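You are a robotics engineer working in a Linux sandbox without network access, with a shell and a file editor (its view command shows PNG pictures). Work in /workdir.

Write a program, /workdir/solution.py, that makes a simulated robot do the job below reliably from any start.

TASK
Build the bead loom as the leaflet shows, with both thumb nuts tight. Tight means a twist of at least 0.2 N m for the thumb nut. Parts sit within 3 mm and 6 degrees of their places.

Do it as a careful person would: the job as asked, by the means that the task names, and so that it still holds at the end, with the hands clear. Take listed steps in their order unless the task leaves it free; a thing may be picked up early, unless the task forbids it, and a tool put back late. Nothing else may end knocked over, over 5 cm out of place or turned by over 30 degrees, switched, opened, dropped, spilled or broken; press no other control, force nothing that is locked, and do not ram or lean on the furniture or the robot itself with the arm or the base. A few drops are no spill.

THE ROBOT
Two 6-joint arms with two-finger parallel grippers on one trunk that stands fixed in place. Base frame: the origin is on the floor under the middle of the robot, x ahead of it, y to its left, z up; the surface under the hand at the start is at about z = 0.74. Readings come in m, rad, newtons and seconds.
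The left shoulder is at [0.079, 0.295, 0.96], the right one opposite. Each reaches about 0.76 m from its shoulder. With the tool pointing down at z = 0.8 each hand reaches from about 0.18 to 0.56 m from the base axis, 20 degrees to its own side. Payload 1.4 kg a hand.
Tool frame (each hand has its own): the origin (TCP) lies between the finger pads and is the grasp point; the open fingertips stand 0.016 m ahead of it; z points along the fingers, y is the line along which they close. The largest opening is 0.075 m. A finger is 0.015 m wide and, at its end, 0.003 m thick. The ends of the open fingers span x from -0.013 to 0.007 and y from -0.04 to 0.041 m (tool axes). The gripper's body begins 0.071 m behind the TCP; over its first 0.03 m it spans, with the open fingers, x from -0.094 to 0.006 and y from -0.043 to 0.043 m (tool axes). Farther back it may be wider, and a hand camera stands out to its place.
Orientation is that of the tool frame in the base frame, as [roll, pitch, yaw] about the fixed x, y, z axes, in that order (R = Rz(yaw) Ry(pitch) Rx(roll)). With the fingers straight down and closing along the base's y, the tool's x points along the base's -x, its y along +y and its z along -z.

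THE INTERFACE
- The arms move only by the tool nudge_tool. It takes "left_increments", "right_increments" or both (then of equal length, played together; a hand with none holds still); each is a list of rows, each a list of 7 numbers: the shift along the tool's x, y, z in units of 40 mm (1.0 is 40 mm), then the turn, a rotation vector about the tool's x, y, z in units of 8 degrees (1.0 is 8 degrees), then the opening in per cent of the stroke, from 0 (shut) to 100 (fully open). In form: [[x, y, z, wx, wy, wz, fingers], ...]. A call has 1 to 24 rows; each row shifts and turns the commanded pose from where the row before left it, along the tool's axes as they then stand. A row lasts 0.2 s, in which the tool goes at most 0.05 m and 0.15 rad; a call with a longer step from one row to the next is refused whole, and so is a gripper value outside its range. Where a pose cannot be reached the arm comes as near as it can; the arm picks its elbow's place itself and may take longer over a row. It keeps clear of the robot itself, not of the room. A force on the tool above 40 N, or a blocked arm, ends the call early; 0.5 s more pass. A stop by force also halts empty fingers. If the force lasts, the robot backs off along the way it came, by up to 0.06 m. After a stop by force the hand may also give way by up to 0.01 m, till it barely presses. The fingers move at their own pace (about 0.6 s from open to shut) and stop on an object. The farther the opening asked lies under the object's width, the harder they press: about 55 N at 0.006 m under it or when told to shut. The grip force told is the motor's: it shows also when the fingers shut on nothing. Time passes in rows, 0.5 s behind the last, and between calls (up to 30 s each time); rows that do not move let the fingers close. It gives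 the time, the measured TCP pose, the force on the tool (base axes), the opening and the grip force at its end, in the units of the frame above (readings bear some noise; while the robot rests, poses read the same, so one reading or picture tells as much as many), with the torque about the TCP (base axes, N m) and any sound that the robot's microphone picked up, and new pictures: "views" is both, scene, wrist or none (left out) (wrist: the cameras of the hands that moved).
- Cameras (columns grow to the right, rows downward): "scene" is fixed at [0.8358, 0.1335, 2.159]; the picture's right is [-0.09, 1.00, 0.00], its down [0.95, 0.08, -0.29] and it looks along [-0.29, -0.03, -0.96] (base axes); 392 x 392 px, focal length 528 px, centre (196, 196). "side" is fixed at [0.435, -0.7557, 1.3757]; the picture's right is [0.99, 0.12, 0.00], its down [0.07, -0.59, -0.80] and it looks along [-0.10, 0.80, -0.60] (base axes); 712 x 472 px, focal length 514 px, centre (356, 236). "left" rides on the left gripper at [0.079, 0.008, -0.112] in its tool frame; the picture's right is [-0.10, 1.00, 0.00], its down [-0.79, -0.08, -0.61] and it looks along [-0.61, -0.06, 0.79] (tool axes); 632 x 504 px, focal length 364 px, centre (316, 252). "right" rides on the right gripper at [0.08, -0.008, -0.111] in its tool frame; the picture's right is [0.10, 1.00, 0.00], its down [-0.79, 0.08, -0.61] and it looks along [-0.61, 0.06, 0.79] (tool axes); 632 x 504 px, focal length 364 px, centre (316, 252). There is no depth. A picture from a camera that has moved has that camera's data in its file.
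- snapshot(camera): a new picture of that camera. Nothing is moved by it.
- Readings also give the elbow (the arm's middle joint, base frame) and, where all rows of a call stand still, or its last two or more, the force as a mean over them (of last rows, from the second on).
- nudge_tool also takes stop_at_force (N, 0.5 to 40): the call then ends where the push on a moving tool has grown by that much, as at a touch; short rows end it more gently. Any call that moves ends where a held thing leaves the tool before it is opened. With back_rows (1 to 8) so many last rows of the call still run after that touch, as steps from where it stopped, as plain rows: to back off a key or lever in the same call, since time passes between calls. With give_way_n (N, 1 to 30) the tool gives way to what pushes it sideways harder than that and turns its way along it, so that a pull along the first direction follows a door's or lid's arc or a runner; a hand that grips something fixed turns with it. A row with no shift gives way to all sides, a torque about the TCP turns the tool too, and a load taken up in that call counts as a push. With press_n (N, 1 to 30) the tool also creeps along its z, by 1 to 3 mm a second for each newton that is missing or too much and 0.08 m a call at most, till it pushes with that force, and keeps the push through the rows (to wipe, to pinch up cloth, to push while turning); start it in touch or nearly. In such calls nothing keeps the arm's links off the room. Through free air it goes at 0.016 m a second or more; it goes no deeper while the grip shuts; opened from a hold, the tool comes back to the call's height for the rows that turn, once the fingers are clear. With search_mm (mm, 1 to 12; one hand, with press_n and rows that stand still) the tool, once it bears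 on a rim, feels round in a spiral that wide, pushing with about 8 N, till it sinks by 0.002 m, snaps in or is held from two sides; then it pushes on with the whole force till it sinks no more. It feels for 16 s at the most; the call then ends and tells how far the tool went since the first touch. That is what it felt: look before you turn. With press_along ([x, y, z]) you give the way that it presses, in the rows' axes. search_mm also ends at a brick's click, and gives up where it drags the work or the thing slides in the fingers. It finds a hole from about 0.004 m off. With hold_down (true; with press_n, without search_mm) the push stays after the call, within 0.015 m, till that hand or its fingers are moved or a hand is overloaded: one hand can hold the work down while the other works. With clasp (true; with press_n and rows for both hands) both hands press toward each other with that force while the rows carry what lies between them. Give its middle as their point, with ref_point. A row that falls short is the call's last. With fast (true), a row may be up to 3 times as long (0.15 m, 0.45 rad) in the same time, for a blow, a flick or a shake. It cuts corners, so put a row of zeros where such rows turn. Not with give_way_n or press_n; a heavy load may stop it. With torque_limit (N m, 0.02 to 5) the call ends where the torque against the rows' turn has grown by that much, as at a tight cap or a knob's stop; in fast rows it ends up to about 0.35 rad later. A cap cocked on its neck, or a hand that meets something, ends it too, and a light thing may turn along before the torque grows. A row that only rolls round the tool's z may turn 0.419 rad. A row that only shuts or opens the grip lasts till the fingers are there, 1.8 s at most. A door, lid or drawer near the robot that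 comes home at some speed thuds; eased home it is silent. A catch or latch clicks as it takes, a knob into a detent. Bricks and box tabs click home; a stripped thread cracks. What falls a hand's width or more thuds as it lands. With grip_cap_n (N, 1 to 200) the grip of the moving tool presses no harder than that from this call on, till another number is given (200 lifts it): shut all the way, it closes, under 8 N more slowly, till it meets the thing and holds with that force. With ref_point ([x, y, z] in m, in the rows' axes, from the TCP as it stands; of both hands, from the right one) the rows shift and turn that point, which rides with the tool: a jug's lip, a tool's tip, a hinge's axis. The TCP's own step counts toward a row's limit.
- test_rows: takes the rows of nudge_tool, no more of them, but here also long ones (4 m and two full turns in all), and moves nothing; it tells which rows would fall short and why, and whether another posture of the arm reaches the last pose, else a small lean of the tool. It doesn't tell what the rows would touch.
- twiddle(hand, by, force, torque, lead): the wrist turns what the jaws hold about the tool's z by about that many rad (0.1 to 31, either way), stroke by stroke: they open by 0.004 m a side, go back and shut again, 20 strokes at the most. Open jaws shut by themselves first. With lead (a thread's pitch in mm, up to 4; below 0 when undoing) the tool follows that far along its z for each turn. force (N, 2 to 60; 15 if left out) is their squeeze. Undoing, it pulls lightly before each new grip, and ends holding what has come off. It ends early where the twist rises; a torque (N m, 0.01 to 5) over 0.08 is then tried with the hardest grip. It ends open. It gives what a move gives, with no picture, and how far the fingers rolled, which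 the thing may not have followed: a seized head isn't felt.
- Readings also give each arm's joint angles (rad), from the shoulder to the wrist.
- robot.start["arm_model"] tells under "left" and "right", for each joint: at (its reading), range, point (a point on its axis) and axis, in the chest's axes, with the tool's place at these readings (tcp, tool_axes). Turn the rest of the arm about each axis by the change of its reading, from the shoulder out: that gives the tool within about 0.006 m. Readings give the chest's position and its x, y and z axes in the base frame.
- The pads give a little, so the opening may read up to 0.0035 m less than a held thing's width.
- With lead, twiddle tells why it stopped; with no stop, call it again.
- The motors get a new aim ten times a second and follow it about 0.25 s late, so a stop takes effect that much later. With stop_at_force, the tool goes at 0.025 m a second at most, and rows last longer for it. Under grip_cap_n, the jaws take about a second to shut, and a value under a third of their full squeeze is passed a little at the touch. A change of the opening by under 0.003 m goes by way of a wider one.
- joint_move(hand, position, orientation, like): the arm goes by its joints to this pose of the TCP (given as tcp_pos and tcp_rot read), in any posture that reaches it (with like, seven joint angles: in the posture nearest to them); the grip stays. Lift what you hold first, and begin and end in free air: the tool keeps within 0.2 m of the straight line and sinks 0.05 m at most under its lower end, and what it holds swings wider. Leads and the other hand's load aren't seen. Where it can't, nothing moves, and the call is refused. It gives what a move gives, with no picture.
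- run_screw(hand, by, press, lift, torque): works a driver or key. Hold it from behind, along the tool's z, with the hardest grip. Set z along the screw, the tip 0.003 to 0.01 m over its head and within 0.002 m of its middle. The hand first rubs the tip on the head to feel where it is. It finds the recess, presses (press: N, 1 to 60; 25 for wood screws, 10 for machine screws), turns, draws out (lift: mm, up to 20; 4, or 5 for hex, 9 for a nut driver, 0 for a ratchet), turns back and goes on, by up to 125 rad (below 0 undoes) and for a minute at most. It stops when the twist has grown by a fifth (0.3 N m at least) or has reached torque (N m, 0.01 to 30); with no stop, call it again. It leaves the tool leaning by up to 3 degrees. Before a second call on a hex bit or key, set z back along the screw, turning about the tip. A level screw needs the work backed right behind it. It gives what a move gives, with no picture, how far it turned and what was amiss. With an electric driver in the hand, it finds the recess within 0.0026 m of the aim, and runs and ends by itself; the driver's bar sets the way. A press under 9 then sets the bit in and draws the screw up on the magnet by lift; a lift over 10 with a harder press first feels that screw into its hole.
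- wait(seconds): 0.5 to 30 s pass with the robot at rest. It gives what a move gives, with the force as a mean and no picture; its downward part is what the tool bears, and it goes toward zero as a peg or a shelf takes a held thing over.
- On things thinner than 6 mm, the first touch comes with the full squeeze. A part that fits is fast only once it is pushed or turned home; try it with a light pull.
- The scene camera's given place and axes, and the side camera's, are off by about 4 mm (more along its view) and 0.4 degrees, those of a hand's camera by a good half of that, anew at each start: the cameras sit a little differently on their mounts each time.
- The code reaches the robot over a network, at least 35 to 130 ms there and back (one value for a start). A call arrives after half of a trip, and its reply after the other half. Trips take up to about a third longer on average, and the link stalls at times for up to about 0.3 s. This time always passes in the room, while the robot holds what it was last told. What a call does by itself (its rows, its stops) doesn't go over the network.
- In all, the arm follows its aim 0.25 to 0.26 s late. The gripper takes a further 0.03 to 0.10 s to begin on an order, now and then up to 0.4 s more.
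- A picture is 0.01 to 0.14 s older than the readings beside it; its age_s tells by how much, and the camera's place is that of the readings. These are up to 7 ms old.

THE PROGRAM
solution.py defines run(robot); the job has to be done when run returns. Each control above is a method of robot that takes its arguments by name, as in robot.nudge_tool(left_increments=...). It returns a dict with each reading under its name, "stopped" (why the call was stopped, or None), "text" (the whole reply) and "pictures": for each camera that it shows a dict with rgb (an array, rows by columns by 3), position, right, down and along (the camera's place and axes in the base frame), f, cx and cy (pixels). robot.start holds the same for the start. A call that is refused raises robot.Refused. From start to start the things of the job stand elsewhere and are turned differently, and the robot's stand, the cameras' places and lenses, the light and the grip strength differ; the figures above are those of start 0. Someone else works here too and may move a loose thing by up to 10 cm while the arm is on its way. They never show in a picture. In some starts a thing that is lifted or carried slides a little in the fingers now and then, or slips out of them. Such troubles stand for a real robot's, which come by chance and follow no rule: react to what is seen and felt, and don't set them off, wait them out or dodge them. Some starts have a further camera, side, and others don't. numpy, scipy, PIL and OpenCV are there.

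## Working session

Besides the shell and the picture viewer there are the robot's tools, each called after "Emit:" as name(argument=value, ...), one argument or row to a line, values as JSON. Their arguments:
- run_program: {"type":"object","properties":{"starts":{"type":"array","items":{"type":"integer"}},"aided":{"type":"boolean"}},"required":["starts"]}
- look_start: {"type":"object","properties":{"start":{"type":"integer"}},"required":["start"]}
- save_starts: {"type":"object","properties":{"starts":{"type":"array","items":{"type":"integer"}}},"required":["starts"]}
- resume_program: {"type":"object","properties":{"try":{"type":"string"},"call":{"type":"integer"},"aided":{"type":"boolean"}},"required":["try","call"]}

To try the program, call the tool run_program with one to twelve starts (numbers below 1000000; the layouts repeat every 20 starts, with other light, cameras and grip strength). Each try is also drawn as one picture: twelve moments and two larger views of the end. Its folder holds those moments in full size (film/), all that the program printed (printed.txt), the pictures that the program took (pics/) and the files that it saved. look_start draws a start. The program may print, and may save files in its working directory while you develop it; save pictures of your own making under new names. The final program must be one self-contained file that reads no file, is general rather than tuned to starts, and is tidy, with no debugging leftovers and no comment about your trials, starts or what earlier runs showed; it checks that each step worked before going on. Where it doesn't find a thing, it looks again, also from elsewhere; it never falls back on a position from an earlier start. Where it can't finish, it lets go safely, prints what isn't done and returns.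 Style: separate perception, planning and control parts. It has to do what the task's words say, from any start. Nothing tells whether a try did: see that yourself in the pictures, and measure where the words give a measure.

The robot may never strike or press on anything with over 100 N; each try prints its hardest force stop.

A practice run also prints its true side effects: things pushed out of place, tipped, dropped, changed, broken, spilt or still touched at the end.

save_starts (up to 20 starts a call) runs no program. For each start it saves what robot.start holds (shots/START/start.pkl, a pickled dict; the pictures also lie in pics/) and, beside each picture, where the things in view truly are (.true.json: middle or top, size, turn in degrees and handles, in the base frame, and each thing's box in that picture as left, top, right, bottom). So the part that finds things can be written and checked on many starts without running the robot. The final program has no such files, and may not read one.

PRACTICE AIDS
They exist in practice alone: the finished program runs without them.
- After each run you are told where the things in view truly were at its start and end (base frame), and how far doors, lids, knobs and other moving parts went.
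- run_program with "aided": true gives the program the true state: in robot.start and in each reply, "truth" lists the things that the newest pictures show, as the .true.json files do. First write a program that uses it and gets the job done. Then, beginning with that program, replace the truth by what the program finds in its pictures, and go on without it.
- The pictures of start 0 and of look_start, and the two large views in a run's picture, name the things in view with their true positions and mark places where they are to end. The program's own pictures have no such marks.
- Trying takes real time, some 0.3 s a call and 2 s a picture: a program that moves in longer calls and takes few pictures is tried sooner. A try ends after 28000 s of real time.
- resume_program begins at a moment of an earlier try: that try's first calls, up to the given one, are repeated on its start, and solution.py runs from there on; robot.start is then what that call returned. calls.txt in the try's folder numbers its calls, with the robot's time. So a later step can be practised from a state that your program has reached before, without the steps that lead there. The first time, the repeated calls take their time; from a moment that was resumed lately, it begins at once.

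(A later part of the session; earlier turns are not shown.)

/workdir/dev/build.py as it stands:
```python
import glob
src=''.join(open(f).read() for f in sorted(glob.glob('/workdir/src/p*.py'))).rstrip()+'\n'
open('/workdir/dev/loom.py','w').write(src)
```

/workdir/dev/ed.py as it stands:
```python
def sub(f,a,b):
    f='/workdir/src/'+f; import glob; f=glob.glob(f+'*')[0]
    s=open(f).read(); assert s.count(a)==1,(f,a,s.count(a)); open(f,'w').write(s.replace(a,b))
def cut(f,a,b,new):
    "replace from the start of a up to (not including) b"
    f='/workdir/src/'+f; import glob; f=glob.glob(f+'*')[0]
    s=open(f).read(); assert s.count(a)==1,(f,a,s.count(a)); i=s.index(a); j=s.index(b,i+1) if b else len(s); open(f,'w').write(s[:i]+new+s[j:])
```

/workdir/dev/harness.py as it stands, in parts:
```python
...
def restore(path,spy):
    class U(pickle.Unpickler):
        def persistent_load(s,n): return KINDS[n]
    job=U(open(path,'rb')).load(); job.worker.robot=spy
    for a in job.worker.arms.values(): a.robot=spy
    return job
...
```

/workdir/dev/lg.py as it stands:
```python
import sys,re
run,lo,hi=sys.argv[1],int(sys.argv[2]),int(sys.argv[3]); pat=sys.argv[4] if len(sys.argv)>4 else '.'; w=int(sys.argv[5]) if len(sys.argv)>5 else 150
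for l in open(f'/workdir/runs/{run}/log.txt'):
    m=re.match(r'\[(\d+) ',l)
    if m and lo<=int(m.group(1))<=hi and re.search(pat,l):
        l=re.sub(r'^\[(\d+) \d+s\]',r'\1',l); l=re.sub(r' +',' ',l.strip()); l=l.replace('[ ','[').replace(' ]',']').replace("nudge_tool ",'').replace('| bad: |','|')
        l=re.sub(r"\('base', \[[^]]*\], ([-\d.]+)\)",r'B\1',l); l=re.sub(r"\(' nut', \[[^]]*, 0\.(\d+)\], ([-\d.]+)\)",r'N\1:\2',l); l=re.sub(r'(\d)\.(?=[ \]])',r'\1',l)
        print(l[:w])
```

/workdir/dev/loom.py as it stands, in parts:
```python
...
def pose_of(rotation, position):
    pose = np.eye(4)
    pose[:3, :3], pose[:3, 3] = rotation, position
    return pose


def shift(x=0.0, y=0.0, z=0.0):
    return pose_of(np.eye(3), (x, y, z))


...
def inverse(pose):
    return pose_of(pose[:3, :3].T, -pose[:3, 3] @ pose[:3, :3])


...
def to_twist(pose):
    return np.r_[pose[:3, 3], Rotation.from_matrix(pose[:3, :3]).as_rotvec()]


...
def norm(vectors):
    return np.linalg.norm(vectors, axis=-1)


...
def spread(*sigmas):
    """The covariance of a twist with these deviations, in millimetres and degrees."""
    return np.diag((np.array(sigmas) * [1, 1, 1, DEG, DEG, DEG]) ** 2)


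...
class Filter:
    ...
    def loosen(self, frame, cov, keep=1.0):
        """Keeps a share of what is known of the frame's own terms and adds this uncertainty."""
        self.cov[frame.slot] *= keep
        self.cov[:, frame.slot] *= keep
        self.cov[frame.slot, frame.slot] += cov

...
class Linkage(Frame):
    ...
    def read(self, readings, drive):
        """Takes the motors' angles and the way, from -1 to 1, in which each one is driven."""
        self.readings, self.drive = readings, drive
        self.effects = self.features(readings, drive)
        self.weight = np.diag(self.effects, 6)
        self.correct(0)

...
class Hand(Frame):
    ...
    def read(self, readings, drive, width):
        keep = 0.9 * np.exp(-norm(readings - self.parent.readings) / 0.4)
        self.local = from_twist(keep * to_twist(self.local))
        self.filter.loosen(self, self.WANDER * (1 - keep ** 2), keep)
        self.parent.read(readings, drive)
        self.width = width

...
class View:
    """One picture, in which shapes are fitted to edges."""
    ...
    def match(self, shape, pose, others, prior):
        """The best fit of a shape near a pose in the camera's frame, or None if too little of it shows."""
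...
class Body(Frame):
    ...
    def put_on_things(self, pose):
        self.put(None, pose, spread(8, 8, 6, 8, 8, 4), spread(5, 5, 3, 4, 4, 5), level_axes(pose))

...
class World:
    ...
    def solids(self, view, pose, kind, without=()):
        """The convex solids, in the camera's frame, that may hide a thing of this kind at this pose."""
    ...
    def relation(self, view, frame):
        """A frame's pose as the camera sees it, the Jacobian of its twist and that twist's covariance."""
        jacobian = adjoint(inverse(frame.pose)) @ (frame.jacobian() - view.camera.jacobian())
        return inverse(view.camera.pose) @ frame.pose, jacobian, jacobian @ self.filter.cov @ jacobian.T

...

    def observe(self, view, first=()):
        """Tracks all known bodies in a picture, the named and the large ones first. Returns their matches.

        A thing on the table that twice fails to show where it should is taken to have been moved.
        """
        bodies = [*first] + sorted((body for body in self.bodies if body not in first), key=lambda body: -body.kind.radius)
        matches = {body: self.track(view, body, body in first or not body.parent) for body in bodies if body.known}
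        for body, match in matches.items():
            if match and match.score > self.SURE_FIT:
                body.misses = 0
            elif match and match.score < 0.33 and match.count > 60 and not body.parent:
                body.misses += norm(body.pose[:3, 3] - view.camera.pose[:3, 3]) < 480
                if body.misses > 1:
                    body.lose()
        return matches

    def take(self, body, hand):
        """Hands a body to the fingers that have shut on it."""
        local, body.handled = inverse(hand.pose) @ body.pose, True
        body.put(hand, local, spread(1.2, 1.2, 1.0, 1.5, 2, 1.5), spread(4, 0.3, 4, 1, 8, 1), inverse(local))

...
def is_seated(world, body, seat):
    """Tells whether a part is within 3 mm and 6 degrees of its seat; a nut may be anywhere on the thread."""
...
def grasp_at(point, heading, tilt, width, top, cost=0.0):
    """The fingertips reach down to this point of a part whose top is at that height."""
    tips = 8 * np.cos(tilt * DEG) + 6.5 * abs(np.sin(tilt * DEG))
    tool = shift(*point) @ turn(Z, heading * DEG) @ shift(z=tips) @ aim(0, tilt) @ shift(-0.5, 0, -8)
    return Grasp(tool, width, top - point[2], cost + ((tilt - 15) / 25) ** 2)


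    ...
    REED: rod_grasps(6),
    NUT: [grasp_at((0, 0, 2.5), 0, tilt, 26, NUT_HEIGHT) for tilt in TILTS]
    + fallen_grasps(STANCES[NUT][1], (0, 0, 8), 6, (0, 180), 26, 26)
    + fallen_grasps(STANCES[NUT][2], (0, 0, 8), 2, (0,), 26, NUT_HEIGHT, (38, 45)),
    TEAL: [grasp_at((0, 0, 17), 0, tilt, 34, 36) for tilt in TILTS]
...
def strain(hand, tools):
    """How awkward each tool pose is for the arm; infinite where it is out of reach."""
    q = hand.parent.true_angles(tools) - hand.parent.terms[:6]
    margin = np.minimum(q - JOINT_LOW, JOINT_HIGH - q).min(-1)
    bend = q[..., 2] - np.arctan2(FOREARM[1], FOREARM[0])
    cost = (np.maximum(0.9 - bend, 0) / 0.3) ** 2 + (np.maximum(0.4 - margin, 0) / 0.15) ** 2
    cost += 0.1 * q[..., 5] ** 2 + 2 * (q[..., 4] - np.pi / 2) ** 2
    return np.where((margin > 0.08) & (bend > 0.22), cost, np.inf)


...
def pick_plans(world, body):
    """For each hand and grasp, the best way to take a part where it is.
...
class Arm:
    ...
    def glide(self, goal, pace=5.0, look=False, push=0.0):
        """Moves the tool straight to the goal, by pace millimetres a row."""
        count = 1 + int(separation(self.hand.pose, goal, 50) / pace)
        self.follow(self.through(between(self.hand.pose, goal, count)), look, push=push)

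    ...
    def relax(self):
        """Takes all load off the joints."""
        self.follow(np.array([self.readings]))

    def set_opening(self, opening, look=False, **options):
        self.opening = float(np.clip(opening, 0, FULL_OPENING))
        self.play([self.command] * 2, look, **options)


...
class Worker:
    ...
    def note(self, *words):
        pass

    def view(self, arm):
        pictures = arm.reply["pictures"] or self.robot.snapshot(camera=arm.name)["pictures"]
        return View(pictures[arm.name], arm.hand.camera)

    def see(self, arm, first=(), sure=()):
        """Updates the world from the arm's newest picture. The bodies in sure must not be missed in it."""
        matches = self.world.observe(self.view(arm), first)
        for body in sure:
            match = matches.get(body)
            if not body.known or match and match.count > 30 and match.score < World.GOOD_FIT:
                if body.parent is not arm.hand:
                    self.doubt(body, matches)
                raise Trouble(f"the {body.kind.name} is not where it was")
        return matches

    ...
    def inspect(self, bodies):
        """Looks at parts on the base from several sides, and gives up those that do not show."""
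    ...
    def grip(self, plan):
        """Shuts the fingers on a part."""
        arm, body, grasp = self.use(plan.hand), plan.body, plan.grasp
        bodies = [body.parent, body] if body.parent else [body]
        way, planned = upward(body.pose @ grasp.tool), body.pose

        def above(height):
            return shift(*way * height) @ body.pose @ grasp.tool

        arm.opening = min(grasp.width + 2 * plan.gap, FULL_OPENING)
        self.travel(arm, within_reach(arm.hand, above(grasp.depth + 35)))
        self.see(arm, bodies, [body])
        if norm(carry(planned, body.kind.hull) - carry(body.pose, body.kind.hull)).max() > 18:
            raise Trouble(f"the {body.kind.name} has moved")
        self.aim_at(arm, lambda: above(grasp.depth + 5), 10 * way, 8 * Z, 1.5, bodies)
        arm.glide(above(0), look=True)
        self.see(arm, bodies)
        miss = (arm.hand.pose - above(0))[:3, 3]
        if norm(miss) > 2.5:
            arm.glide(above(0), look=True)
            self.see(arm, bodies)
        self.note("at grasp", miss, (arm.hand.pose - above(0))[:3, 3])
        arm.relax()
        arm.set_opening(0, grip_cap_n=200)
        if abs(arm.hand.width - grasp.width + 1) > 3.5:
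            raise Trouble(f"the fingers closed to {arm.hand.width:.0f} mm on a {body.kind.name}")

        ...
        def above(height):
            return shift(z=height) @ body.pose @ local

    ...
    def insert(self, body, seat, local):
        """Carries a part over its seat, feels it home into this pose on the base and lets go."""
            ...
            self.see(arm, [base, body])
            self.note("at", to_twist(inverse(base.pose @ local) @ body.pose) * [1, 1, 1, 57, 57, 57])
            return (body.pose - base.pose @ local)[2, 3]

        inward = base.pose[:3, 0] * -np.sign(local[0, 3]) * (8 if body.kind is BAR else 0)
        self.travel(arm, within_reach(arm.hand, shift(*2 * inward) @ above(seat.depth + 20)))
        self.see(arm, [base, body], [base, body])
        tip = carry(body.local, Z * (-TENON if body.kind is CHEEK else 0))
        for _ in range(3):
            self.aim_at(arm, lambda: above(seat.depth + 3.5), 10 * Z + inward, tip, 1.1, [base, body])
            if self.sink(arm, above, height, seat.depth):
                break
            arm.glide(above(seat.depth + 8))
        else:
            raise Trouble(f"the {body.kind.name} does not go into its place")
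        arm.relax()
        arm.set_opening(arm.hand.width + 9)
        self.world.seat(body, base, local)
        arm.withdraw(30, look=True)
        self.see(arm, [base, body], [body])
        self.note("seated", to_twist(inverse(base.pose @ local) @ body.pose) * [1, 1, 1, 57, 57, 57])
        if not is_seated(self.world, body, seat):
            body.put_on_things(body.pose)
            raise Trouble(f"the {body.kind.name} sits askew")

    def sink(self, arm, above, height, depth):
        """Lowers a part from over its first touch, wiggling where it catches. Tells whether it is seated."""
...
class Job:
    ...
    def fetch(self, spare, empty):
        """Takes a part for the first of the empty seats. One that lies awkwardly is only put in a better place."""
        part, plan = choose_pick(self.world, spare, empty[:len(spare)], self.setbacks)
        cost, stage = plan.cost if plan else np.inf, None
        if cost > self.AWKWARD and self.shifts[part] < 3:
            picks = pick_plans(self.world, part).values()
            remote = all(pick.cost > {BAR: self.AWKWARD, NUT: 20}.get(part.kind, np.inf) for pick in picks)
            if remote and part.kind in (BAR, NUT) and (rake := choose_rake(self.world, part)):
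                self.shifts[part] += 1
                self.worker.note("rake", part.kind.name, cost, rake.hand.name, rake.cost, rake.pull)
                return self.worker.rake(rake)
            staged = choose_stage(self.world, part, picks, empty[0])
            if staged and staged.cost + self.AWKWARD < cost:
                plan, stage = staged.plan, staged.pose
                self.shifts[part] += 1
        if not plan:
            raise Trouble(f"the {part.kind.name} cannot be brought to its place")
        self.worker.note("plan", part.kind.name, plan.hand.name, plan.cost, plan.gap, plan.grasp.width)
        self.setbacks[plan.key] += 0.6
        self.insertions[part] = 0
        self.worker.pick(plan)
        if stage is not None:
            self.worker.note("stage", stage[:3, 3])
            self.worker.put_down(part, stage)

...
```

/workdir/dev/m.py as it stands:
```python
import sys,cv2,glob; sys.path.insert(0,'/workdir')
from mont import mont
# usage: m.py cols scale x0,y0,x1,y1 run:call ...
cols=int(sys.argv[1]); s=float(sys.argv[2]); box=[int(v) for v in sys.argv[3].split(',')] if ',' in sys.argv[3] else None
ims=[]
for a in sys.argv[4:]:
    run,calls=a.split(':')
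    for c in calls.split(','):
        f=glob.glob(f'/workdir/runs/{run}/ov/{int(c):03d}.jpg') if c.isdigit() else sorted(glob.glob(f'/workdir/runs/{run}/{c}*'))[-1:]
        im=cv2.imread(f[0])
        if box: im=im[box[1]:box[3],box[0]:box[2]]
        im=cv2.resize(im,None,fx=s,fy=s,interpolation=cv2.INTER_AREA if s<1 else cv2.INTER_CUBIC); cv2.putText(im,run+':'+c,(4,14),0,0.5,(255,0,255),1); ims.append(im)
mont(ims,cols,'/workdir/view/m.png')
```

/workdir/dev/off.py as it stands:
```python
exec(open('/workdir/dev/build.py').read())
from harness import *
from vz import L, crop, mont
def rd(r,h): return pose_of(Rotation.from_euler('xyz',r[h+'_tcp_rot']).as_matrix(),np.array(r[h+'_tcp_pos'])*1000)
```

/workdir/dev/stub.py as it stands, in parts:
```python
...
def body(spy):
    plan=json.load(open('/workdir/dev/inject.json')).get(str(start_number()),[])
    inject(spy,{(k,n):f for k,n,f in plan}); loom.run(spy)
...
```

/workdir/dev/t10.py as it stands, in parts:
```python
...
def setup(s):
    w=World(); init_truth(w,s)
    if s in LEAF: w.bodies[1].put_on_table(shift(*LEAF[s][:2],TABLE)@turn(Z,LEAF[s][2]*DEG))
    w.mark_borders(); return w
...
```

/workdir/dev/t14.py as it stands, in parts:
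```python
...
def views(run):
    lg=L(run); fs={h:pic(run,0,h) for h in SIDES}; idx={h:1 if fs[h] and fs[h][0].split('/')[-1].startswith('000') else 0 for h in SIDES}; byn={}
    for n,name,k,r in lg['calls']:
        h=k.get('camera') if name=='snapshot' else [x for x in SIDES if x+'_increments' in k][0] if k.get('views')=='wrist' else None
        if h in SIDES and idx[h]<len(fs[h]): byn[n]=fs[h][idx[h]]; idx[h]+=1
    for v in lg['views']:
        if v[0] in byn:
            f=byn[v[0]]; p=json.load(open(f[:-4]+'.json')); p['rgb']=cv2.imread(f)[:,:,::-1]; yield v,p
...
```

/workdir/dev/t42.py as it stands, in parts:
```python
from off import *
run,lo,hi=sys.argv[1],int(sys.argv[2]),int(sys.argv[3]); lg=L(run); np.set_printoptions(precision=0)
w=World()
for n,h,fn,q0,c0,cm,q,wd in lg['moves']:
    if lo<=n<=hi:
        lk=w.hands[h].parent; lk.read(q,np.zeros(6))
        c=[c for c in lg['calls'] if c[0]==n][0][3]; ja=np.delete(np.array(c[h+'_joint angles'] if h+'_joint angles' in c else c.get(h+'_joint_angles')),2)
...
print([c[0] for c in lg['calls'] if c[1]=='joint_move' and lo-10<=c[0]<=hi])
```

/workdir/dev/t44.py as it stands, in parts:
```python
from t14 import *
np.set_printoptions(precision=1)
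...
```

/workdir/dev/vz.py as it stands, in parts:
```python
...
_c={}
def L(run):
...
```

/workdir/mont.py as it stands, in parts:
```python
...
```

```bash
cd /workdir/dev; cat > t45.py <<'E'
from off import *
import glob
rows=[]
for run in sorted(sum((glob.glob('/workdir/runs/'+a+'*') for a in sys.argv[1:]),[])):
    if not os.path.exists(run+'/log.pkl'): continue
    lg=L(run.split('/')[-1]); vs={v[0]:v for v in lg['views']}; mv={m[0]:m for m in lg['moves']}
    for l in open(run+'/log.txt'):
        m=re.match(r'\[(\d+) \d+s\] +see (.) base ([\d.]+)/(\d+).*hand \[(.*)\]',l)
        if m and int(m[1]) in vs and int(m[4])>60:
            n=int(m[1]); v=vs[n]; c=np.array(m[5].split(),float); rows.append((run[-12:],n,m[2],float(m[3]),c,v[2],v[3],mv[n][2] if n in mv else ''))
for r in rows:
    if norm(r[4])>4 or r[3]<.5: print(*r[:5],'q',r[5].round(2).tolist(),'d',r[6].round(0).astype(int),r[7])
q2=np.array([r[5][2] for r in rows]); c=np.array([norm(r[4]) for r in rows]); d2=np.array([r[6][2] for r in rows]); tr=np.array([r[7]=='travel' for r in rows])
for a,b in zip([0,.7,.85,1,1.2,1.5],[.7,.85,1,1.2,1.5,3]):
    print(a,b,*['| d2%+d n%d %.1f/%.1f'%(s,m.sum(),np.median(c[m]),c[m].max()) for s in(-1,0,1) for m in [tr&(q2>=a)&(q2<b)&(np.round(d2)==s)] if m.sum()])
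E
python t45.py 019 020 021 022 025
```

```text
/019_start26 240 r 0.24 [-0.4 -0.3  0.2] q [0.48, 1.0, 0.99, 1.01, 1.32, -1.16] d [ 1  1 -1 -1 -1 -1] swing
/020_start22 301 l 0.35 [-0.1  0.6  0.9] q [0.91, 0.64, 1.7, 0.55, 1.68, 0.37] d [ 1  1 -1  1 -1 -1] wrench
/022_start53 357 r 0.84 [-3.6 -2.4  1.9] q [0.6, 0.75, 1.34, 0.56, 1.84, 0.58] d [ 0  1  0 -1  0 -1] travel
025_start108 131 r 0.25 [0.5 0.9 1.2] q [0.54, 1.13, 0.63, 1.13, 1.74, 0.41] d [ 0  0 -1 -1  0  1] travel
025_start108 141 r 0.24 [-0.6  2.1  1.9] q [0.54, 1.07, 0.8, 1.04, 1.75, 0.42] d [ 0  1 -1 -1  0  0] travel
0 0.7 | d2-1 n1 1.6/1.6 | d2+1 n1 1.1/1.1
0.7 0.85 | d2-1 n3 1.7/2.9 | d2+0 n2 2.0/2.7 | d2+1 n3 1.2/2.1
0.85 1 | d2-1 n6 0.9/3.0 | d2+0 n6 1.4/2.8 | d2+1 n9 1.2/3.1
1 1.2 | d2-1 n5 1.0/1.3 | d2+0 n16 1.4/2.2 | d2+1 n25 1.4/3.1
1.2 1.5 | d2-1 n5 1.0/2.1 | d2+0 n22 1.0/4.7 | d2+1 n53 1.3/3.2
1.5 3 | d2-1 n1 0.9/0.9 | d2+0 n25 0.9/2.2 | d2+1 n47 0.9/2.8
```

```bash
cd /workdir/dev; cat >> t44.py <<'E'
    R=pose_of(Rotation.from_matrix(np.transpose([p['right'],p['down'],p['along']])).as_matrix(),np.array(p['position'])*1000)
    print('      true-read',(Ct-R)[:3,3],to_twist(Ct@inverse(R))[3:]/DEG,' est-read',(C-R)[:3,3],to_twist(C@inverse(R))[3:]/DEG,'B',B[:3,3],'%.1f'%np.degrees(np.arctan2(B[1,0],B[0,0])),q.round(2).tolist())
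E
python t44.py 025_start108 69 75 131 141 165 166 170 173
```

```text
69 age 0.016 score 0.78/64 cam moved [-0.4  0.1  0.8] rot [ 0.   0.3 -0.3] tcp [-0.3 -0.5  0.1]
      true-read [-9.3 11.1  3.5] [ 4.8 -2.4 -1.5]  est-read [-8.9 11.   2.7] [ 4.7 -2.6 -1.3] B [522.3  33.6 740.6] 91.0 [0.53, 0.67, 1.85, -0.36, 2.02, 0.18]
75 age 0.031 score 0.83/220 cam moved [-0.1 -1.   0.1] rot [0.1 0.  0.4] tcp [-0.2 -0.2  0.1]
      true-read [-9.7  8.5  2.6] [ 5.1 -2.9 -0.8]  est-read [-9.5  9.6  2.5] [ 5.  -3.  -1.2] B [522.1  34.1 740.5] 90.9 [0.55, 0.74, 1.85, -0.48, 2.08, 0.15]
131 age 0.046 score 0.72/878 cam moved [-6.1 -1.9 -6.7] rot [-2.1  0.8  0.7] tcp [-7.4 -3.6 -8.7]
      true-read [-15.7   8.6  -9.7] [ 1.3 -0.9 -3. ]  est-read [-9.7 10.5 -3. ] [ 3.3 -1.7 -3.6] B [522.9  37.2 740.7] 91.7 [0.54, 1.13, 0.63, 1.13, 1.74, 0.41]
141 age 0.018 score 0.68/830 cam moved [-7.4 -4.9 -3.6] rot [-1.5  0.9 -0.7] tcp [-8.6 -8.4 -5.6]
      true-read [-16.1   6.7  -8.7] [ 1.5 -1.3 -3.7]  est-read [-8.8 11.6 -5.1] [ 3.  -2.1 -3. ] B [522.   31.9 740.1] 90.9 [0.54, 1.07, 0.8, 1.04, 1.75, 0.42]
165 age 0.013 score 0.72/690 cam moved [0.1 0.  0.2] rot [-0.  0.  0.] tcp [0.  0.  0.1]
      true-read [-8.5 10.4 -1.7] [ 3.2 -2.6 -3.3]  est-read [-8.6 10.4 -1.9] [ 3.2 -2.6 -3.3] B [521.6  34.  740.5] 91.1 [0.55, 0.93, 1.07, 0.73, 1.83, 0.4]
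166 age 0.026 score 0.69/610 cam moved [0.  0.  0.3] rot [-0.   0.1  0. ] tcp [-0.1  0.1  0.1]
      true-read [-9.8 12.2 -2.1] [ 3.  -2.5 -3.1]  est-read [-9.8 12.2 -2.3] [ 3.  -2.6 -3.2] B [521.6  33.9 740.5] 91.1 [0.53, 0.92, 1.16, 0.65, 1.81, 0.38]
170 age 0.028 score 0.72/502 cam moved [0.2 0.  0.2] rot [-0.   0.1  0. ] tcp [ 0.   0.  -0.1]
      true-read [-8.1 10.1 -1.8] [ 3.1 -2.5 -3.4]  est-read [-8.3 10.1 -2.1] [ 3.1 -2.7 -3.4] B [521.6  33.8 740.5] 91.1 [0.53, 0.96, 1.2, 0.58, 1.81, 0.38]
173 age 0.03 score 0.74/620 cam moved [-0.  -0.1  0.1] rot [ 0.  0. -0.] tcp [-0.1 -0.1  0. ]
      true-read [-8.9 10.9 -2. ] [ 3.1 -2.5 -3.3]  est-read [-8.8 11.  -2.1] [ 3.1 -2.5 -3.3] B [521.6  33.8 740.5] 91.1 [0.53, 0.92, 1.14, 0.67, 1.81, 0.38]
```

```bash
cd /workdir; python dev/m.py 3 0.55 - 025_start108:122,125,128,151,157,163; cd dev; python t42.py 025_start108 120 128;  python t42.py 025_start108 170 173
```

```text
121 travel 21 mv [-787.  381.  626.] lag [ -7. -19.  14.   9. -12. -13.] lagJ [ -7. -19.  14.   9. -11. -11.] ik-J [ 0.  1. -0. -1.  1.  2.] bend 1.47
122 travel 15 mv [  277.   536. -1041.] lag [  1.  17.   5. -15.  -1.  -6.] lagJ [  1.  18.   4. -13.  -2.  -6.] ik-J [ 0.  1. -0.  2. -0. -1.] bend 1.96
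123 settle 8 mv [  85.   24. -118.] lag [  7.  18.   9. -14.   8.  10.] lagJ [  7.  17.   8. -14.   8.  10.] ik-J [ 1. -0. -1.  0. -0. -0.] bend 1.98
124 settle 7 mv [ 5.  2. -5.] lag [ 7. 16.  7. -9. 12. 13.] lagJ [  8.  15.   7. -10.  12.  14.] ik-J [ 0. -1. -1. -0.  0.  1.] bend 1.98
125 glide 4 mv [ 38.   6. -41.] lag [  1.  16.  13. -18.   0.   2.] lagJ [  1.  17.  11. -16.   1.   3.] ik-J [-1.  1. -1.  1.  1.  0.] bend 1.99
126 relax 2 mv [-0.  0. -2.] lag [-0. -3. -6.  2. -1.  1.] lagJ [-0. -3. -7.  3. -2.  1.] ik-J [ 0.  1. -1.  1. -0.  0.] bend 1.99
127 grip 2 mv [ 0. -0.  0.] lag [ 1. -4. -6.  2. -1.  1.] lagJ [-0. -3. -7.  3. -2.  1.] ik-J [-1.  1. -1.  1. -0.  0.] bend 1.99
128 glide 6 mv [-68. -20.  88.] lag [ -1. -24. -17.  10.  -0.   1.] lagJ [ -1. -23. -15.   8.  -0.   1.] ik-J [-0.  1.  1. -1. -0.  0.] bend 1.97
[119]
170 wiggle 24 mv [14. -4.  1.] lag [  7. -32.  22.   5.  12.  10.] lagJ [  7. -32.  22.   7.  11.  10.] ik-J [-0. -1.  1.  1. -0.  0.] bend 0.96
171 relax 2 mv [ 2. -2. -0.] lag [ 2. -8. -1. -4.  2.  0.] lagJ [ 2. -8.  0. -5.  2.  1.] ik-J [ 0.  0.  2. -1.  0.  1.] bend 0.96
172 insert 2 mv [-0. -0.  0.] lag [ 2. -8. -1. -5.  2.  0.] lagJ [ 2. -8.  0. -5.  2.  1.] ik-J [ 0.  0.  2. -0. -0.  0.] bend 0.96
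173 glide 5 mv [-44. -52.  88.] lag [  0. -35. -13.  10.   1.  -0.] lagJ [  0. -36. -14.  13.   2.   1.] ik-J [ 0. -0. -1.  2.  1.  1.] bend 0.90
[164]
```

View /workdir/view/m.png

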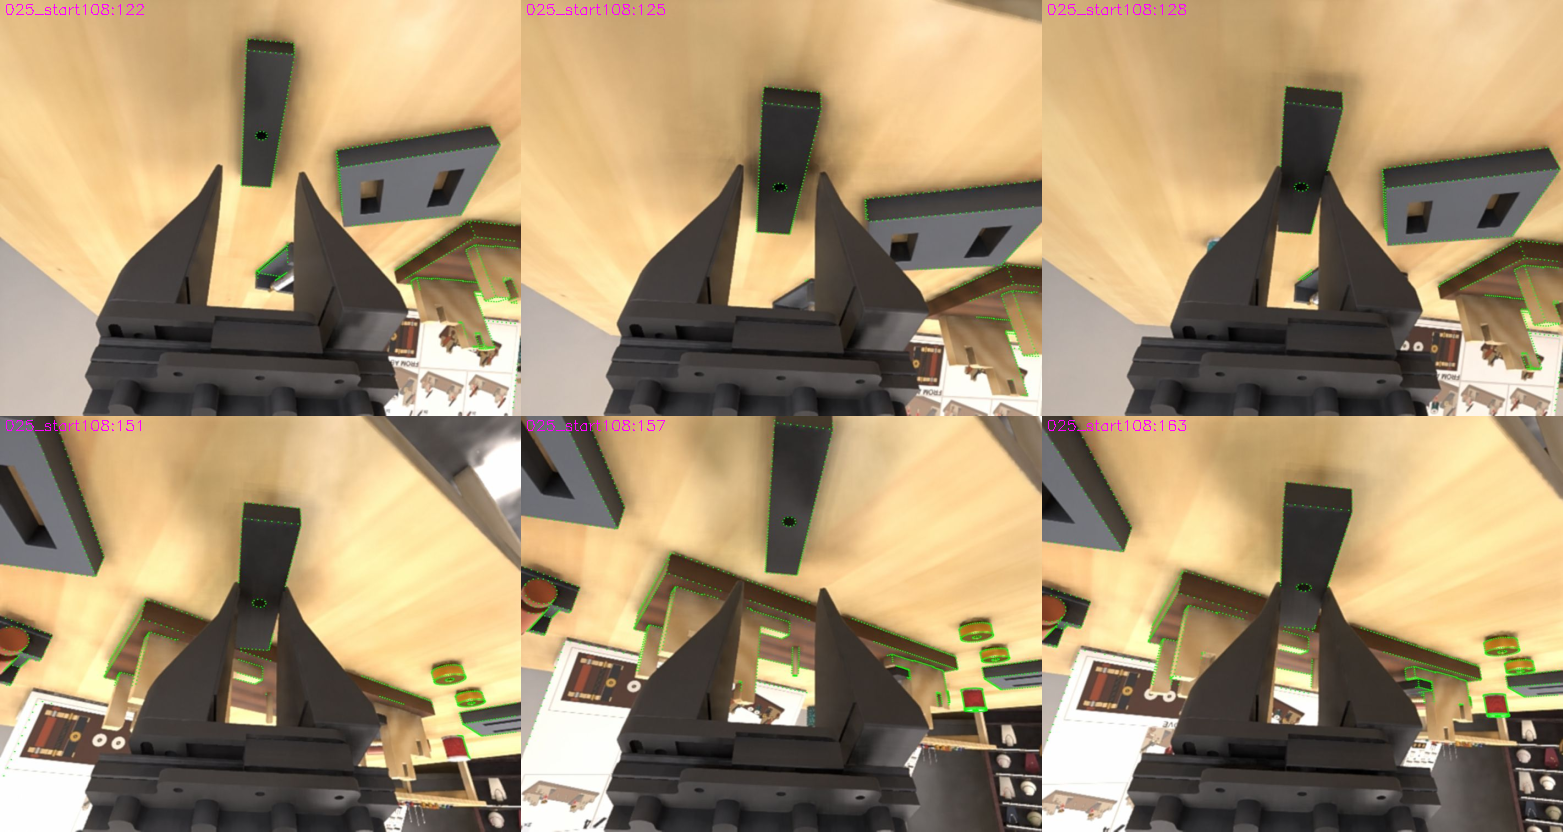

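```bash
cd /workdir; python dev/lg.py 025_start107 226 310 'stroke|end|TROUBLE|step|seated|nut at|aim| at ' 150 | tail -48
```

```text
232 strokes right 20 200 40
235 aim [2.3 -0.9 1.3] 0.38
236 aim [0 -0.6 0.6] 0.21
238 stroke 0 [-0.3 -0.6 0.2] [-1 0.1 0.3] [B-90.0, N793:9.0, N787:104.0]
239 end 40 [-0.8 0.5 -2.4] 4.00 25.20
241 stroke 160 [0.5 0.3 0.6] [-0.7 -1.5 0.3] [B-90.0, N792:-151.0, N787:104.0]
242 end 40 [-1.9 1.7 -0.5] 3.00 25.50
244 stroke 320 [1.6 0.6 0.9] [-1.5 0.5 0.6] [B-90.0, N792:52.0, N787:104.0]
245 end 40 [-0.8 0.4 -0.3] 9.00 25.10
247 stroke 480 [0.9 1.2 1.5] [-1.5 -0.8 -1.3] [B-90.0, N792:-107.0, N787:104.0]
248 end 40 [-1.9 0.9 -3.8] 7.00 25.60
250 stroke 640 [1.9 1 0.6] [-1.7 0.7 -0.5] [B-90.0, N791:95.0, N787:104.0]
251 end 40 [-0.6 -0.7 -2.6] 7.00 25.60
254 stroke 800 [2.2 1 0.8] [-1.8 0.8 -0.2] [B-90.0, N791:-62.0, N787:104.0]
255 end 40 [-1.5 1 -1.3] 4.00 25.30
257 stroke 960 [0.8 0.4 0.5] [-2.1 0.4 -0.4] [B-90.0, N79:142.0, N787:104.0]
258 end 40 [-0.9 -0.1 -0.4] 5.00 25.30
260 stroke 1120 [0.7 1.9 0.2] [-1.2 1.1 -1.2] [B-90.0, N79:-17.0, N787:104.0]
261 end 40 [-1.5 0.8 -2.1] 4.00 25.00
263 stroke 1280 [1.6 0.9 -0] [-0.7 0.6 -0.4] [B-90.0, N789:-173.0, N787:104.0]
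264 end 40 [-0.6 0.1 -1] 5.00 25.10
266 stroke 1440 [1.3 1.9 0.6] [-2 0.8 -2.6] [B-90.0, N789:28.0, N787:104.0]
267 end 40 [-2 1.2 -4.1] 9.00 25.30
269 stroke 1600 [0.6 2.3 -0] [-3 0.8 -2.8] [B-90.0, N788:-128.0, N787:104.0]
270 end 40 [-1.3 0.6 -3.3] 4.00 25.30
273 stroke 1760 [0.1 3.1 -0.3] [-2.3 -0.7 -1] [B-90.0, N788:74.0, N787:104.0]
274 end 40 [-1.8 0.9 -2.1] 4.00 24.90
276 stroke 1920 [0.7 1.2 0] [-1.4 0.8 -0.2] [B-90.0, N788:-83.0, N787:104.0]
277 end 40 [-2.1 1 -1.6] 4.00 25.20
279 stroke 2080 [1.1 1.6 0.8] [-2.4 0.1 0.7] [B-90.0, N787:118.0, N787:104.0]
281 end 40 [8.1 -13.2 3.5] 1.00 0.00
281 TROUBLE the fingers lost the nut
284 strokes right 20 200 40
287 aim [-0.2 -0.3 -1.6] 0.40
289 stroke 2080 [3.1 -1 3] [-1.1 -0.6 -0.1] [B-90.0, N787:14.0, N787:104.0]
290 end 40 [2.7 -4.7 -0.1] 5.00 24.60
292 stroke 2240 [1.4 3.2 2.3] [-0.4 1 1.2] [B-90.0, N787:1.0, N787:104.0]
293 end 40 [2.2 -4.3 1.3] 9.00 24.80
295 stroke 2400 [1.1 2.2 2.1] [-0.6 1 1.4] [B-90.0, N787:-4.0, N787:104.0]
298 step 190 24.00 -0.00 [B-90.0, N787:-13.0, N787:104.0]
299 step 180 30.00 -0.00 [B-90.0, N787:-21.0, N787:104.0]
300 step 176 33.00 -0.00 [B-90.0, N787:-25.0, N787:104.0]
301 step 172 36.00 -0.00 [B-90.0, N787:-29.0, N787:104.0]
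302 step 168 40.00 -0.00 [B-90.0, N787:-33.0, N787:104.0]
303 step 164 44.00 -0.00 [B-90.0, N787:-37.0, N787:104.0]
304 step 160 52.00 -0.00 [B-90.0, N787:-40.0, N787:104.0]
305 step 156 58.00 0.00 [B-90.0, N787:-43.0, N787:104.0]
308 nut at [0.1 -0.1 -0.5] [B-90.0, N787:-43.0, N787:104.0]
```

```bash
cd /workdir; python dev/lg.py 025_start105 335 390 'stroke|end|TROUBLE|step|seated|nut at|aim| at |!!' 100 | tail -42; python dev/lg.py 025_start108 325 372 'stroke|end|TROUBLE|step|seated|nut at|aim| at |!!' 100 | tail -36
```

```text
336 stroke 1200 [-0.5 1.6 0.1] [0.8 0.3 1.1] [B94.0, N79:82.0, N787:65.0]
337 end 420 [0.3 0.6 -0.1] 4.00 25.20
339 stroke 1300 [1.1 2 0.1] [-0.1 -0.7 -1.1] [B94.0, N789:-16.0, N787:65.0]
340 end 420 [-0.6 1.3 -2.6] 6.00 25.40
342 stroke 1400 [-0.7 1.5 -0.1] [-0 1.4 0.4] [B95.0, N789:-116.0, N787:65.0]
343 end 420 [0.2 0.6 -4.8] 7.00 25.10
345 stroke 1500 [0.5 1 -0.3] [-1.6 0.4 -2.5] [B94.0, N789:144.0, N787:65.0]
346 end 420 [-0.1 0.6 -3] 5.00 25.10
348 stroke 1600 [-0.5 1.3 0.2] [-1 0.3 -2.5] [B94.0, N788:46.0, N787:65.0]
349 end 420 [0.7 0.5 -2.6] 0.00 25.20
352 stroke 1700 [-0.2 0.6 -0] [0.3 0.3 0.8] [B94.0, N788:-54.0, N787:65.0]
353 end 420 [0.1 0.5 -1] 7.00 25.50
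355 stroke 1800 [0.1 1 0.1] [-0.9 0.3 -0.6] [B94.0, N788:-153.0, N787:65.0]
356 end 420 [0 0.5 -1.2] 5.00 25.60
358 stroke 1900 [-0.3 1.1 0.1] [-0.6 0.1 0.3] [B94.0, N788:107.0, N787:65.0]
359 end 420 [-0.8 0.8 -2] 9.00 25.40
361 stroke 2000 [0.7 2.3 0.5] [-0.9 0.9 -0.1] [B94.0, N787:8.0, N787:65.0]
362 end 420 [-0.1 0.6 -1.4] 8.00 25.30
364 stroke 2100 [0.9 1.3 0.8] [-0.4 1 -0.4] [B94.0, N787:-92.0, N787:65.0]
365 end 420 [3.2 -1.2 -0.9] 12.00 25.40
367 stroke 2200 [0.1 1.7 -0.2] [-0.4 1.2 -1.1] [B94.0, N787:-169.0, N787:65.0]
368 end 420 [2.2 -0.7 -1.5] 6.00 25.40
371 stroke 2300 [0.1 1.7 -0.3] [-0.4 0.3 -0.2] [B94.0, N787:-176.0, N787:65.0]
372 end 420 [-0.2 0.4 -2] 10.00 25.40
374 stroke 2400 [0.6 1.1 0.3] [-0.4 1 0.3] [B94.0, N787:-180.0, N787:65.0]
377 step 510 22.00 -0.00 [B94.0, N787:172.0, N787:65.0]
378 step 500 31.00 -0.00 [B94.0, N787:162.0, N787:65.0]
379 step 496 32.00 0.01 [B94.0, N787:159.0, N787:65.0]
380 step 492 41.00 0.01 [B94.0, N787:155.0, N787:65.0]
381 step 488 47.00 0.01 [B94.0, N787:151.0, N787:65.0]
382 step 484 51.00 0.01 [B94.0, N787:148.0, N787:65.0]
383 step 480 60.00 0.02 [B94.0, N787:144.0, N787:65.0]
386 nut at [-0 -0.1 -0.7] [B94.0, N787:144.0, N787:65.0]
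326 stroke 1400 [1.2 1.5 1.7] [-0.1 1.1 0.5] [B-89.0, N787:19.0, N789:-43.0]
327 end 420 [1.2 0.4 -1.6] 7.00 25.20
329 stroke 1500 [0.5 1.8 1.8] [-0.3 1.1 0.7] [B-89.0, N787:19.0, N789:-142.0]
330 end 420 [1.5 0.6 -1.4] 11.00 25.20
332 stroke 1600 [0.1 1.3 0.2] [-0.7 0.5 -0.9] [B-89.0, N787:19.0, N789:119.0]
333 end 420 [0.8 0.9 -3.7] 5.00 25.60
336 stroke 1700 [1 0.8 1.3] [-0.2 0.5 -0.5] [B-89.0, N787:19.0, N788:21.0]
337 end 420 [-0.3 2 -5.9] 2.00 25.20
339 stroke 1800 [0.7 1.2 0.9] [-0.2 0.5 0.5] [B-90.0, N787:19.0, N788:-79.0]
340 end 420 [1.5 0.4 -3.1] 6.00 25.40
342 stroke 1900 [1 1.2 1.9] [-1.5 0.7 0.5] [B-90.0, N787:19.0, N788:-175.0]
343 end 420 [-0.4 0.6 -3.8] 7.00 25.30
345 stroke 2000 [2.3 1.2 2.1] [-0.2 1 -0.1] [B-90.0, N787:19.0, N787:87.0]
346 end 420 [0.7 0.2 0] 8.00 25.30
348 stroke 2100 [1.5 0.4 0.4] [-0.3 -0.1 -1.2] [B-90.0, N787:19.0, N787:-12.0]
349 end 420 [-0.7 1.6 -5.7] 10.00 25.20
351 stroke 2200 [0.5 1.8 1] [-0.6 1.2 0.5] [B-90.0, N787:19.0, N787:-107.0]
352 end 420 [2.7 -1 1.1] 15.00 25.30
355 stroke 2300 [0.8 1.9 0.5] [-0.7 0.4 0.1] [B-90.0, N787:19.0, N787:-140.0]
356 end 420 [1.6 0.2 -1.3] 11.00 25.20
358 stroke 2400 [1.3 1.7 2] [-0.5 0.6 0.4] [B-90.0, N787:18.0, N787:-145.0]
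361 step 510 24.00 -0.00 [B-90.0, N787:18.0, N787:-154.0]
362 step 500 30.00 -0.00 [B-90.0, N787:18.0, N787:-163.0]
363 step 496 33.00 -0.00 [B-90.0, N787:18.0, N787:-167.0]
364 step 492 32.00 0.02 [B-90.0, N787:18.0, N787:-171.0]
365 step 488 43.00 0.03 [B-90.0, N787:18.0, N787:-175.0]
366 step 484 47.00 0.03 [B-90.0, N787:18.0, N787:-178.0]
367 step 480 53.00 0.03 [B-90.0, N787:18.0, N787:178.0]
368 step 476 54.00 0.03 [B-90.0, N787:18.0, N787:175.0]
371 nut at [0 -0.1 -0.3] [B-90.0, N787:18.0, N787:175.0]
```

```bash
cd /workdir/dev; cat t10.py; cat > /tmp/e.py <<'E'
import sys; sys.path.insert(0,'/workdir/dev')
from ed import *
sub('p6','''    cost = (np.maximum(0.9 - bend, 0) / 0.3) ** 2 + (np.maximum(0.4 - margin, 0) / 0.15) ** 2
    cost += 0.1 * q[..., 5] ** 2 + 2 * (q[..., 4] - np.pi / 2) ** 2
''','''    cost = (np.maximum(0.9 - bend, 0) / 0.3) ** 2 + (np.maximum(0.6 - bend, 0) / 0.12) ** 2
    cost += (np.maximum(0.4 - margin, 0) / 0.15) ** 2 + 0.1 * q[..., 5] ** 2 + 2 * (q[..., 4] - np.pi / 2) ** 2
''')
cut('p8','''        arm.glide(above(0), look=True)
        self.see(arm, bodies)
        miss =''','''        arm.relax()
        arm.set_opening(0, grip_cap_n=200)
        if abs(arm.hand.width - grasp.width''','''        for _ in range(3):
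            arm.glide(above(0), look=True)
            self.see(arm, bodies)
            miss = (arm.hand.pose - above(0))[:3, 3]
            self.note("at grasp", miss)
            if norm(miss[:2]) < 2.5 and miss[2] < 2:
                break
''')
sub('p8','''        if not is_seated(self.world, body, seat):
            body.put_on_things(body.pose)
''','''        if not is_seated(self.world, body, seat):
            self.inspect([body])
        if body.known and not is_seated(self.world, body, seat):
            body.put_on_things(body.pose)
''')
sub('p4','''    def observe(self, view, first=()):''','''    def relocate(self, view):
        """Allows for an unusual error of the arm, if the base fits well with it but not without."""
        hand, base, cov = view.camera.parent, self.base, self.filter.cov.copy()
        others, scores = self.solids(view, base.pose, base.kind, [base]), []
        for error in (0, 1):
            self.filter.loosen(hand, error * spread(7, 7, 7, 1.5, 1.5, 1.5))
            pose, _, prior = self.relation(view, base)
            match = view.match(base.kind.shape, pose, others, prior)
            scores.append(match.score if match and match.count > 100 else 0)
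        if not scores[0] < self.GOOD_FIT < 0.68 < scores[1]:
            self.filter.cov = cov

    def observe(self, view, first=()):''')
E
python /tmp/e.py; python build.py; time python t10.py 2 3 5 11 13 16 17
```

```text
from off import *
LEAF={0:(688,84,15),1:(696,50,9),2:(795,-2,-3),3:(738,68,-8),9:(681,21,-9),10:(664,23,-3),13:(684,212,-1),15:(618,67,-3),18:(662,61,1),19:(729,68,-6)}
def setup(s):
    w=World(); init_truth(w,s)
    if s in LEAF: w.bodies[1].put_on_table(shift(*LEAF[s][:2],TABLE)@turn(Z,LEAF[s][2]*DEG))
    w.mark_borders(); return w
if __name__=='__main__':
  for s in map(int,sys.argv[1:]):
    w=setup(s); out=[]; t=time.time()
    if remoteness(w.base.pose)>612:
        p,g=choose_drag(w); out.append('drag%s %.0f %s%.1f %.0fs'%(g[:2,3],np.degrees(np.arctan2(g[1,0],g[0,0])),p.hand.name[0],p.cost,time.time()-t))
        if g is not None: w.base.local=g; out.append('%.0f'%remoteness(w.base.pose))
    S=seats(w.base.pose)
    for i,seat in enumerate(S):
        free=[b for b in w.bodies if b.kind is seat.kind and b.parent is not w.base]
        b,p=choose_pick(w,free,[x for x in S[i:] if x.kind is seat.kind],Counter())
        out.append('%s%s%.1f'%(seat.kind.name[:2],p.hand.name[0].upper(),p.cost) if p else seat.kind.name[:2]+'---')
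        if (not p or p.cost>6) and seat.kind in(BAR,NUT):
            r=choose_rake(w,b); out.append('rake(%s)'%(r and '%s %.1f %s tilt %.0f'%(r.hand.name[0],r.cost,r.pull[:2],np.degrees(np.arccos(-r.tool[2,2])))))
        if not p or p.cost>7:
            t1=time.time(); st=choose_stage(w,b,pick_plans(w,b).values(),seat); out.append('stage(%s %.0fs)'%(st and '%.1f'%st.cost,time.time()-t1))
        w.seat(b,w.base,seat.local)
        if seat.kind is NUT:
            st=choose_strokes(w,b,w.base.pose@shift(z=-THREAD)@seat.local); out.append('[%s%d:%d]'%(st[0].name[0],st[1],st[2][0]-st[2][-1]) if st else '[---]')
    print(s,' '.join(out),'%.0fs'%(time.time()-t))
2 drag[500. -23.] -45 r9.1 1s 596 chL1.2 chR0.4 chR2.2 chR0.6 baL1.0 baR1.6 nuL0.1 [l20:160] nuR1.0 [r25:115] roL0.7 roR1.7 reL0.4 reR1.1 teR0.0 reL3.1 11s
3 chL1.1 chL1.2 chR3.5 chR3.5 baL0.3 baR0.7 nuL0.2 [l20:160] nuR3.0 [r20:120] roL0.7 roR0.3 reL0.5 reR0.4 teR0.9 reL3.7 10s
5 chL2.2 chL0.3 chR3.0 chL3.7 baL12.5 rake(l -5.2 [-63.3 -14.6] tilt 30) stage(1.4 1s) baR0.8 nuL0.1 [l20:160] nuR0.2 [r20:100] roL0.8 roR0.3 reL0.6 reR0.4 teR0.8 reL2.1 11s
11 chL0.6 chL0.4 chR1.1 chR0.2 baL0.7 baR0.7 nuL0.0 [l20:160] nu--- rake(l -0.7 [-35.6  54.4] tilt 50) stage(None 1s) [r20:160] roL1.2 roR3.6 reL2.4 reR1.6 teR0.7 reL0.1 12s
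13 chL0.8 chL1.1 chL2.1 chR0.6 baL0.2 ba--- rake(l -4.2 [-57.7 -30. ] tilt 40) stage(None 0s) nuL0.4 [l20:170] nuR0.4 [l25:150] roL0.5 roR20.0 stage(21.3 6s) reL0.5 reR5.9 teR1.5 reL0.2 18s
16 chL0.6 chL0.9 chR1.6 chL1.6 baL0.4 baR1.3 nuL0.1 [l20:160] nuR0.4 [r20:95] roL0.2 roR0.2 reL0.1 reR0.6 teL0.0 reL2.6 10s
17 chL0.3 chL0.4 chR1.6 chR1.3 baL0.3 baR0.4 nuL0.1 [l20:160] nuR2.6 [r20:160] roL1.9 roR0.2 reL2.6 reR0.2 teR0.4 reL0.1 10s
real	1m22.221s
user	1m21.385s
sys	0m0.779s
```

```bash
cd /workdir/dev; grep -h "plan nut\|rake\|stage" ../runs/*start31/log.txt ../runs/*start11/log.txt 2>/dev/null | cut -c1-120; python - <<'E'
from t10 import *
w=setup(11)
for b in w.bodies:
    if b.known and b.kind in(NUT,REST,STAND,BASE): print(b.kind.name,b.pose[:3,3])
for b in w.bodies:
    if b.kind is NUT: print(b.pose[:3,3],[(k[0].name,k[1],round(float(p.cost),1),p.gap) for k,p in pick_plans(w,b).items()])
E
```

```text
[140 321s] plan nut left 0.05 8 26
[224 546s] rake nut 10.38 left -1.76 [-35.   54.8  -0. ]
[233 568s] rake from [-1.4 -0.6 -0.1]
[234 572s] rake to [-34.2  53.5   1.4]
[238 582s] plan nut left 6.55 8 26
[242 590s] rake nut 9.18 left -1.22 [-63.2  15.2  -0. ]
[249 608s] rake nut 14.67 left -1.40 [-35.2  54.6  -0. ]
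[257 630s] rake from [-0.4  0.1  0.6]
[258 634s] rake to [-39.8  53.6   0.3]
[262 644s] plan nut left 8.57 8 26
base [487.  65. 740.]
rest [650.6 276.4 740. ]
rest [ 648.8 -111.3  740. ]
stand [431.5 344.1 740. ]
stand [ 451.2 -185.3  740. ]
nut [349.  61. 740.]
nut [672.  -9. 740.]
[349.  61. 740.] [('left', 0, 0.4, 8), ('right', 0, 0.5, 8), ('left', 1, 0.0, 8), ('right', 1, 0.0, 8), ('left', 2, 0.0, 8), ('right', 2, 0.0, 8), ('left', 3, 0.4, 8), ('right', 3, 0.4, 8), ('left', 4, 0.9, 8), ('right', 4, 0.9, 8), ('left', 5, 1.5, 8), ('right', 5, 1.5, 8), ('left', 6, 2.1, 8), ('right', 6, 2.1, 8)]
[672.  -9. 740.] []
```

```bash
cd /workdir/dev; ls -d ../runs/*start31; python lg.py 020_start31 224 285 'rake|plan|found|LOST|TROUBLE|aim|grasp|in hand|!!' 130
```

```text
../runs/020_start31
224 rake nut 10.38 left -1.76 [-35 54.8 -0]
228 aim [-0.4 -3.1 5.1] 0.47
229 aim [-2.3 -2.9 1.8] 0.23
230 aim [-2.6 -2.8 -1.2] 0.48
231 aim [2.6 -2 6.6] 0.80
232 aim [-2 -0.7 -2.5] 0.40
233 rake from [-1.4 -0.6 -0.1]
234 rake to [-34.2 53.5 1.4]
234 LOST nut [633.2 39.3 740.4]
238 found nut [664.7 -10.7 740] 0.00
238 plan nut left 6.55 8 26
239 TROUBLE the nut has moved
242 rake nut 9.18 left -1.22 [-63.2 15.2 -0]
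246 aim [-13.5 2.5 -7.1] 0.26
246 TROUBLE the left arm is too short
249 rake nut 14.67 left -1.40 [-35.2 54.6 -0]
254 aim [3.8 -1.9 8.6] 1.04
255 aim [-1.8 0.8 -4.8] 0.55
256 aim [-1.3 1.2 -2.3] 0.37
257 rake from [-0.4 0.1 0.6]
258 rake to [-39.8 53.6 0.3]
258 LOST nut [631.9 42.9 739.7]
262 found nut [660.8 -5.4 740] -0.00
262 plan nut left 8.57 8 26
264 aim [-4.7 2.9 -6.6] 1.08
265 aim [-4.4 0.7 -8.2] 0.90
266 aim [-0.5 -1.2 2.5] 0.19
268 at grasp [-2.8 -0.8 -1.6] [-0.6 -2.7 1.1]
271 in hand [-3.9 2.8 -0.8 0.6 0.4 0.2] 24.70
275 aim [-1 1.7 -3.9] 0.80
276 aim [-1.1 1.1 -2] 0.51
277 aim [-0.1 1.2 -2.9] 0.25
```

```bash
cd /workdir/dev; cat > /tmp/e.py <<'E'
import sys; sys.path.insert(0,'/workdir/dev')
from ed import *
cut('p4','    def relocate(self, view):','    def observe(','''    def relocate(self, view):
        """Allows for an unusual error of the arm, if the base fits well with it but not without."""
        base, cov = self.base, self.filter.cov.copy()

        def score():
            pose, _, prior = self.relation(view, base)
            match = view.match(BASE.shape, pose, self.solids(view, base.pose, BASE, [base]), prior + base.slack)
            return match.score if match and match.count > 100 else self.SURE_FIT

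        if score() < self.SURE_FIT:
            self.filter.loosen(view.camera.parent, spread(7, 7, 7, 1.5, 1.5, 1.5))
            if score() < self.SURE_FIT + 0.1:
                self.filter.cov = cov

''')
sub('p8','''        matches = self.world.observe(self.view(arm), first)
''','''        view = self.view(arm)
        if self.base in sure and self.base.known:
            self.world.relocate(view)
        matches = self.world.observe(view, first)
''')
sub('p6','''    NUT: [grasp_at((0, 0, 2.5), 0, tilt, 26, NUT_HEIGHT) for tilt in TILTS]
''','''    NUT: [grasp_at((0, 0, 2.5), 0, tilt, 26, NUT_HEIGHT) for tilt in TILTS]
    + [grasp_at((x, 0, 2.5), 0, 51, 26, NUT_HEIGHT, -x / 2) for x in (-4, -7)]
''')
sub('p8','NUT: 20}','NUT: 30}')
E
python /tmp/e.py; cat > t46.py <<'E'
from t14 import *
job=restore('/workdir/runs/025_start108/ck_118.pkl',None); w=job.world
for (n,h,q,d,H,C,bs,wd),p in views('025_start108'):
    if n in(122,125,128,131,141):
        hand=w.hands[h]; hand.read(q,d,wd); v=View(p,hand.camera); t=time.time()
        bar=[b for b in w.bodies if b.kind is BAR and b.parent is not w.base][0]
        if n==128: bar.local=shift(z=22)@bar.local; w.take(bar,hand)
        if n>130: w.relocate(v)
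        b=hand.pose; m=w.observe(v,[w.base,bar] if n>130 else [bar]); print(n,(hand.pose-b)[:3,3],w.base.pose[:3,3],[(k.kind.name[:4],round(x.score,2)) for k,x in m.items() if x],time.time()-t)
E
python t46.py
```

```text
122 [-1.5 -0.6 -2. ] [525.8  37.4 740.7] [('bar', np.float64(0.98)), ('leaf', np.float64(0.98)), ('base', np.float64(0.9)), ('rest', np.float64(0.86)), ('stan', np.float64(0.96)), ('chee', np.float64(0.85)), ('chee', np.float64(0.8)), ('reed', np.float64(0.74))] 0.0839240550994873
125 [-0.1  0.5 -0.3] [525.1  36.7 740.7] [('bar', np.float64(0.96)), ('base', np.float64(0.92)), ('stan', np.float64(0.94)), ('chee', np.float64(0.82)), ('chee', np.float64(0.79))] 0.04587244987487793
128 [-0.1 -0.2 -0. ] [525.5  36.9 740.7] [('bar', np.float64(0.95)), ('leaf', np.float64(0.97)), ('base', np.float64(0.88)), ('rest', np.float64(0.98)), ('stan', np.float64(0.95)), ('chee', np.float64(0.84)), ('chee', np.float64(0.8))] 0.0451662540435791
131 [ -6.6  -3.8 -10.1] [524.9  36.1 740.7] [('base', np.float64(0.81)), ('bar', np.float64(0.84)), ('leaf', np.float64(0.85)), ('rest', np.float64(0.83)), ('roll', np.float64(0.91)), ('chee', np.float64(0.84)), ('chee', np.float64(0.86)), ('chee', np.float64(0.78)), ('bar', np.float64(0.73))] 0.19167375564575195
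141 [-0.8  0.1 -2.4] [525.3  36.2 740.7] [('base', np.float64(0.84)), ('bar', np.float64(0.84)), ('leaf', np.float64(0.94)), ('rest', np.float64(0.84)), ('roll', np.float64(0.91)), ('chee', np.float64(0.85)), ('chee', np.float64(0.85)), ('chee', np.float64(0.7)), ('bar', np.float64(0.72))] 0.13312697410583496
```

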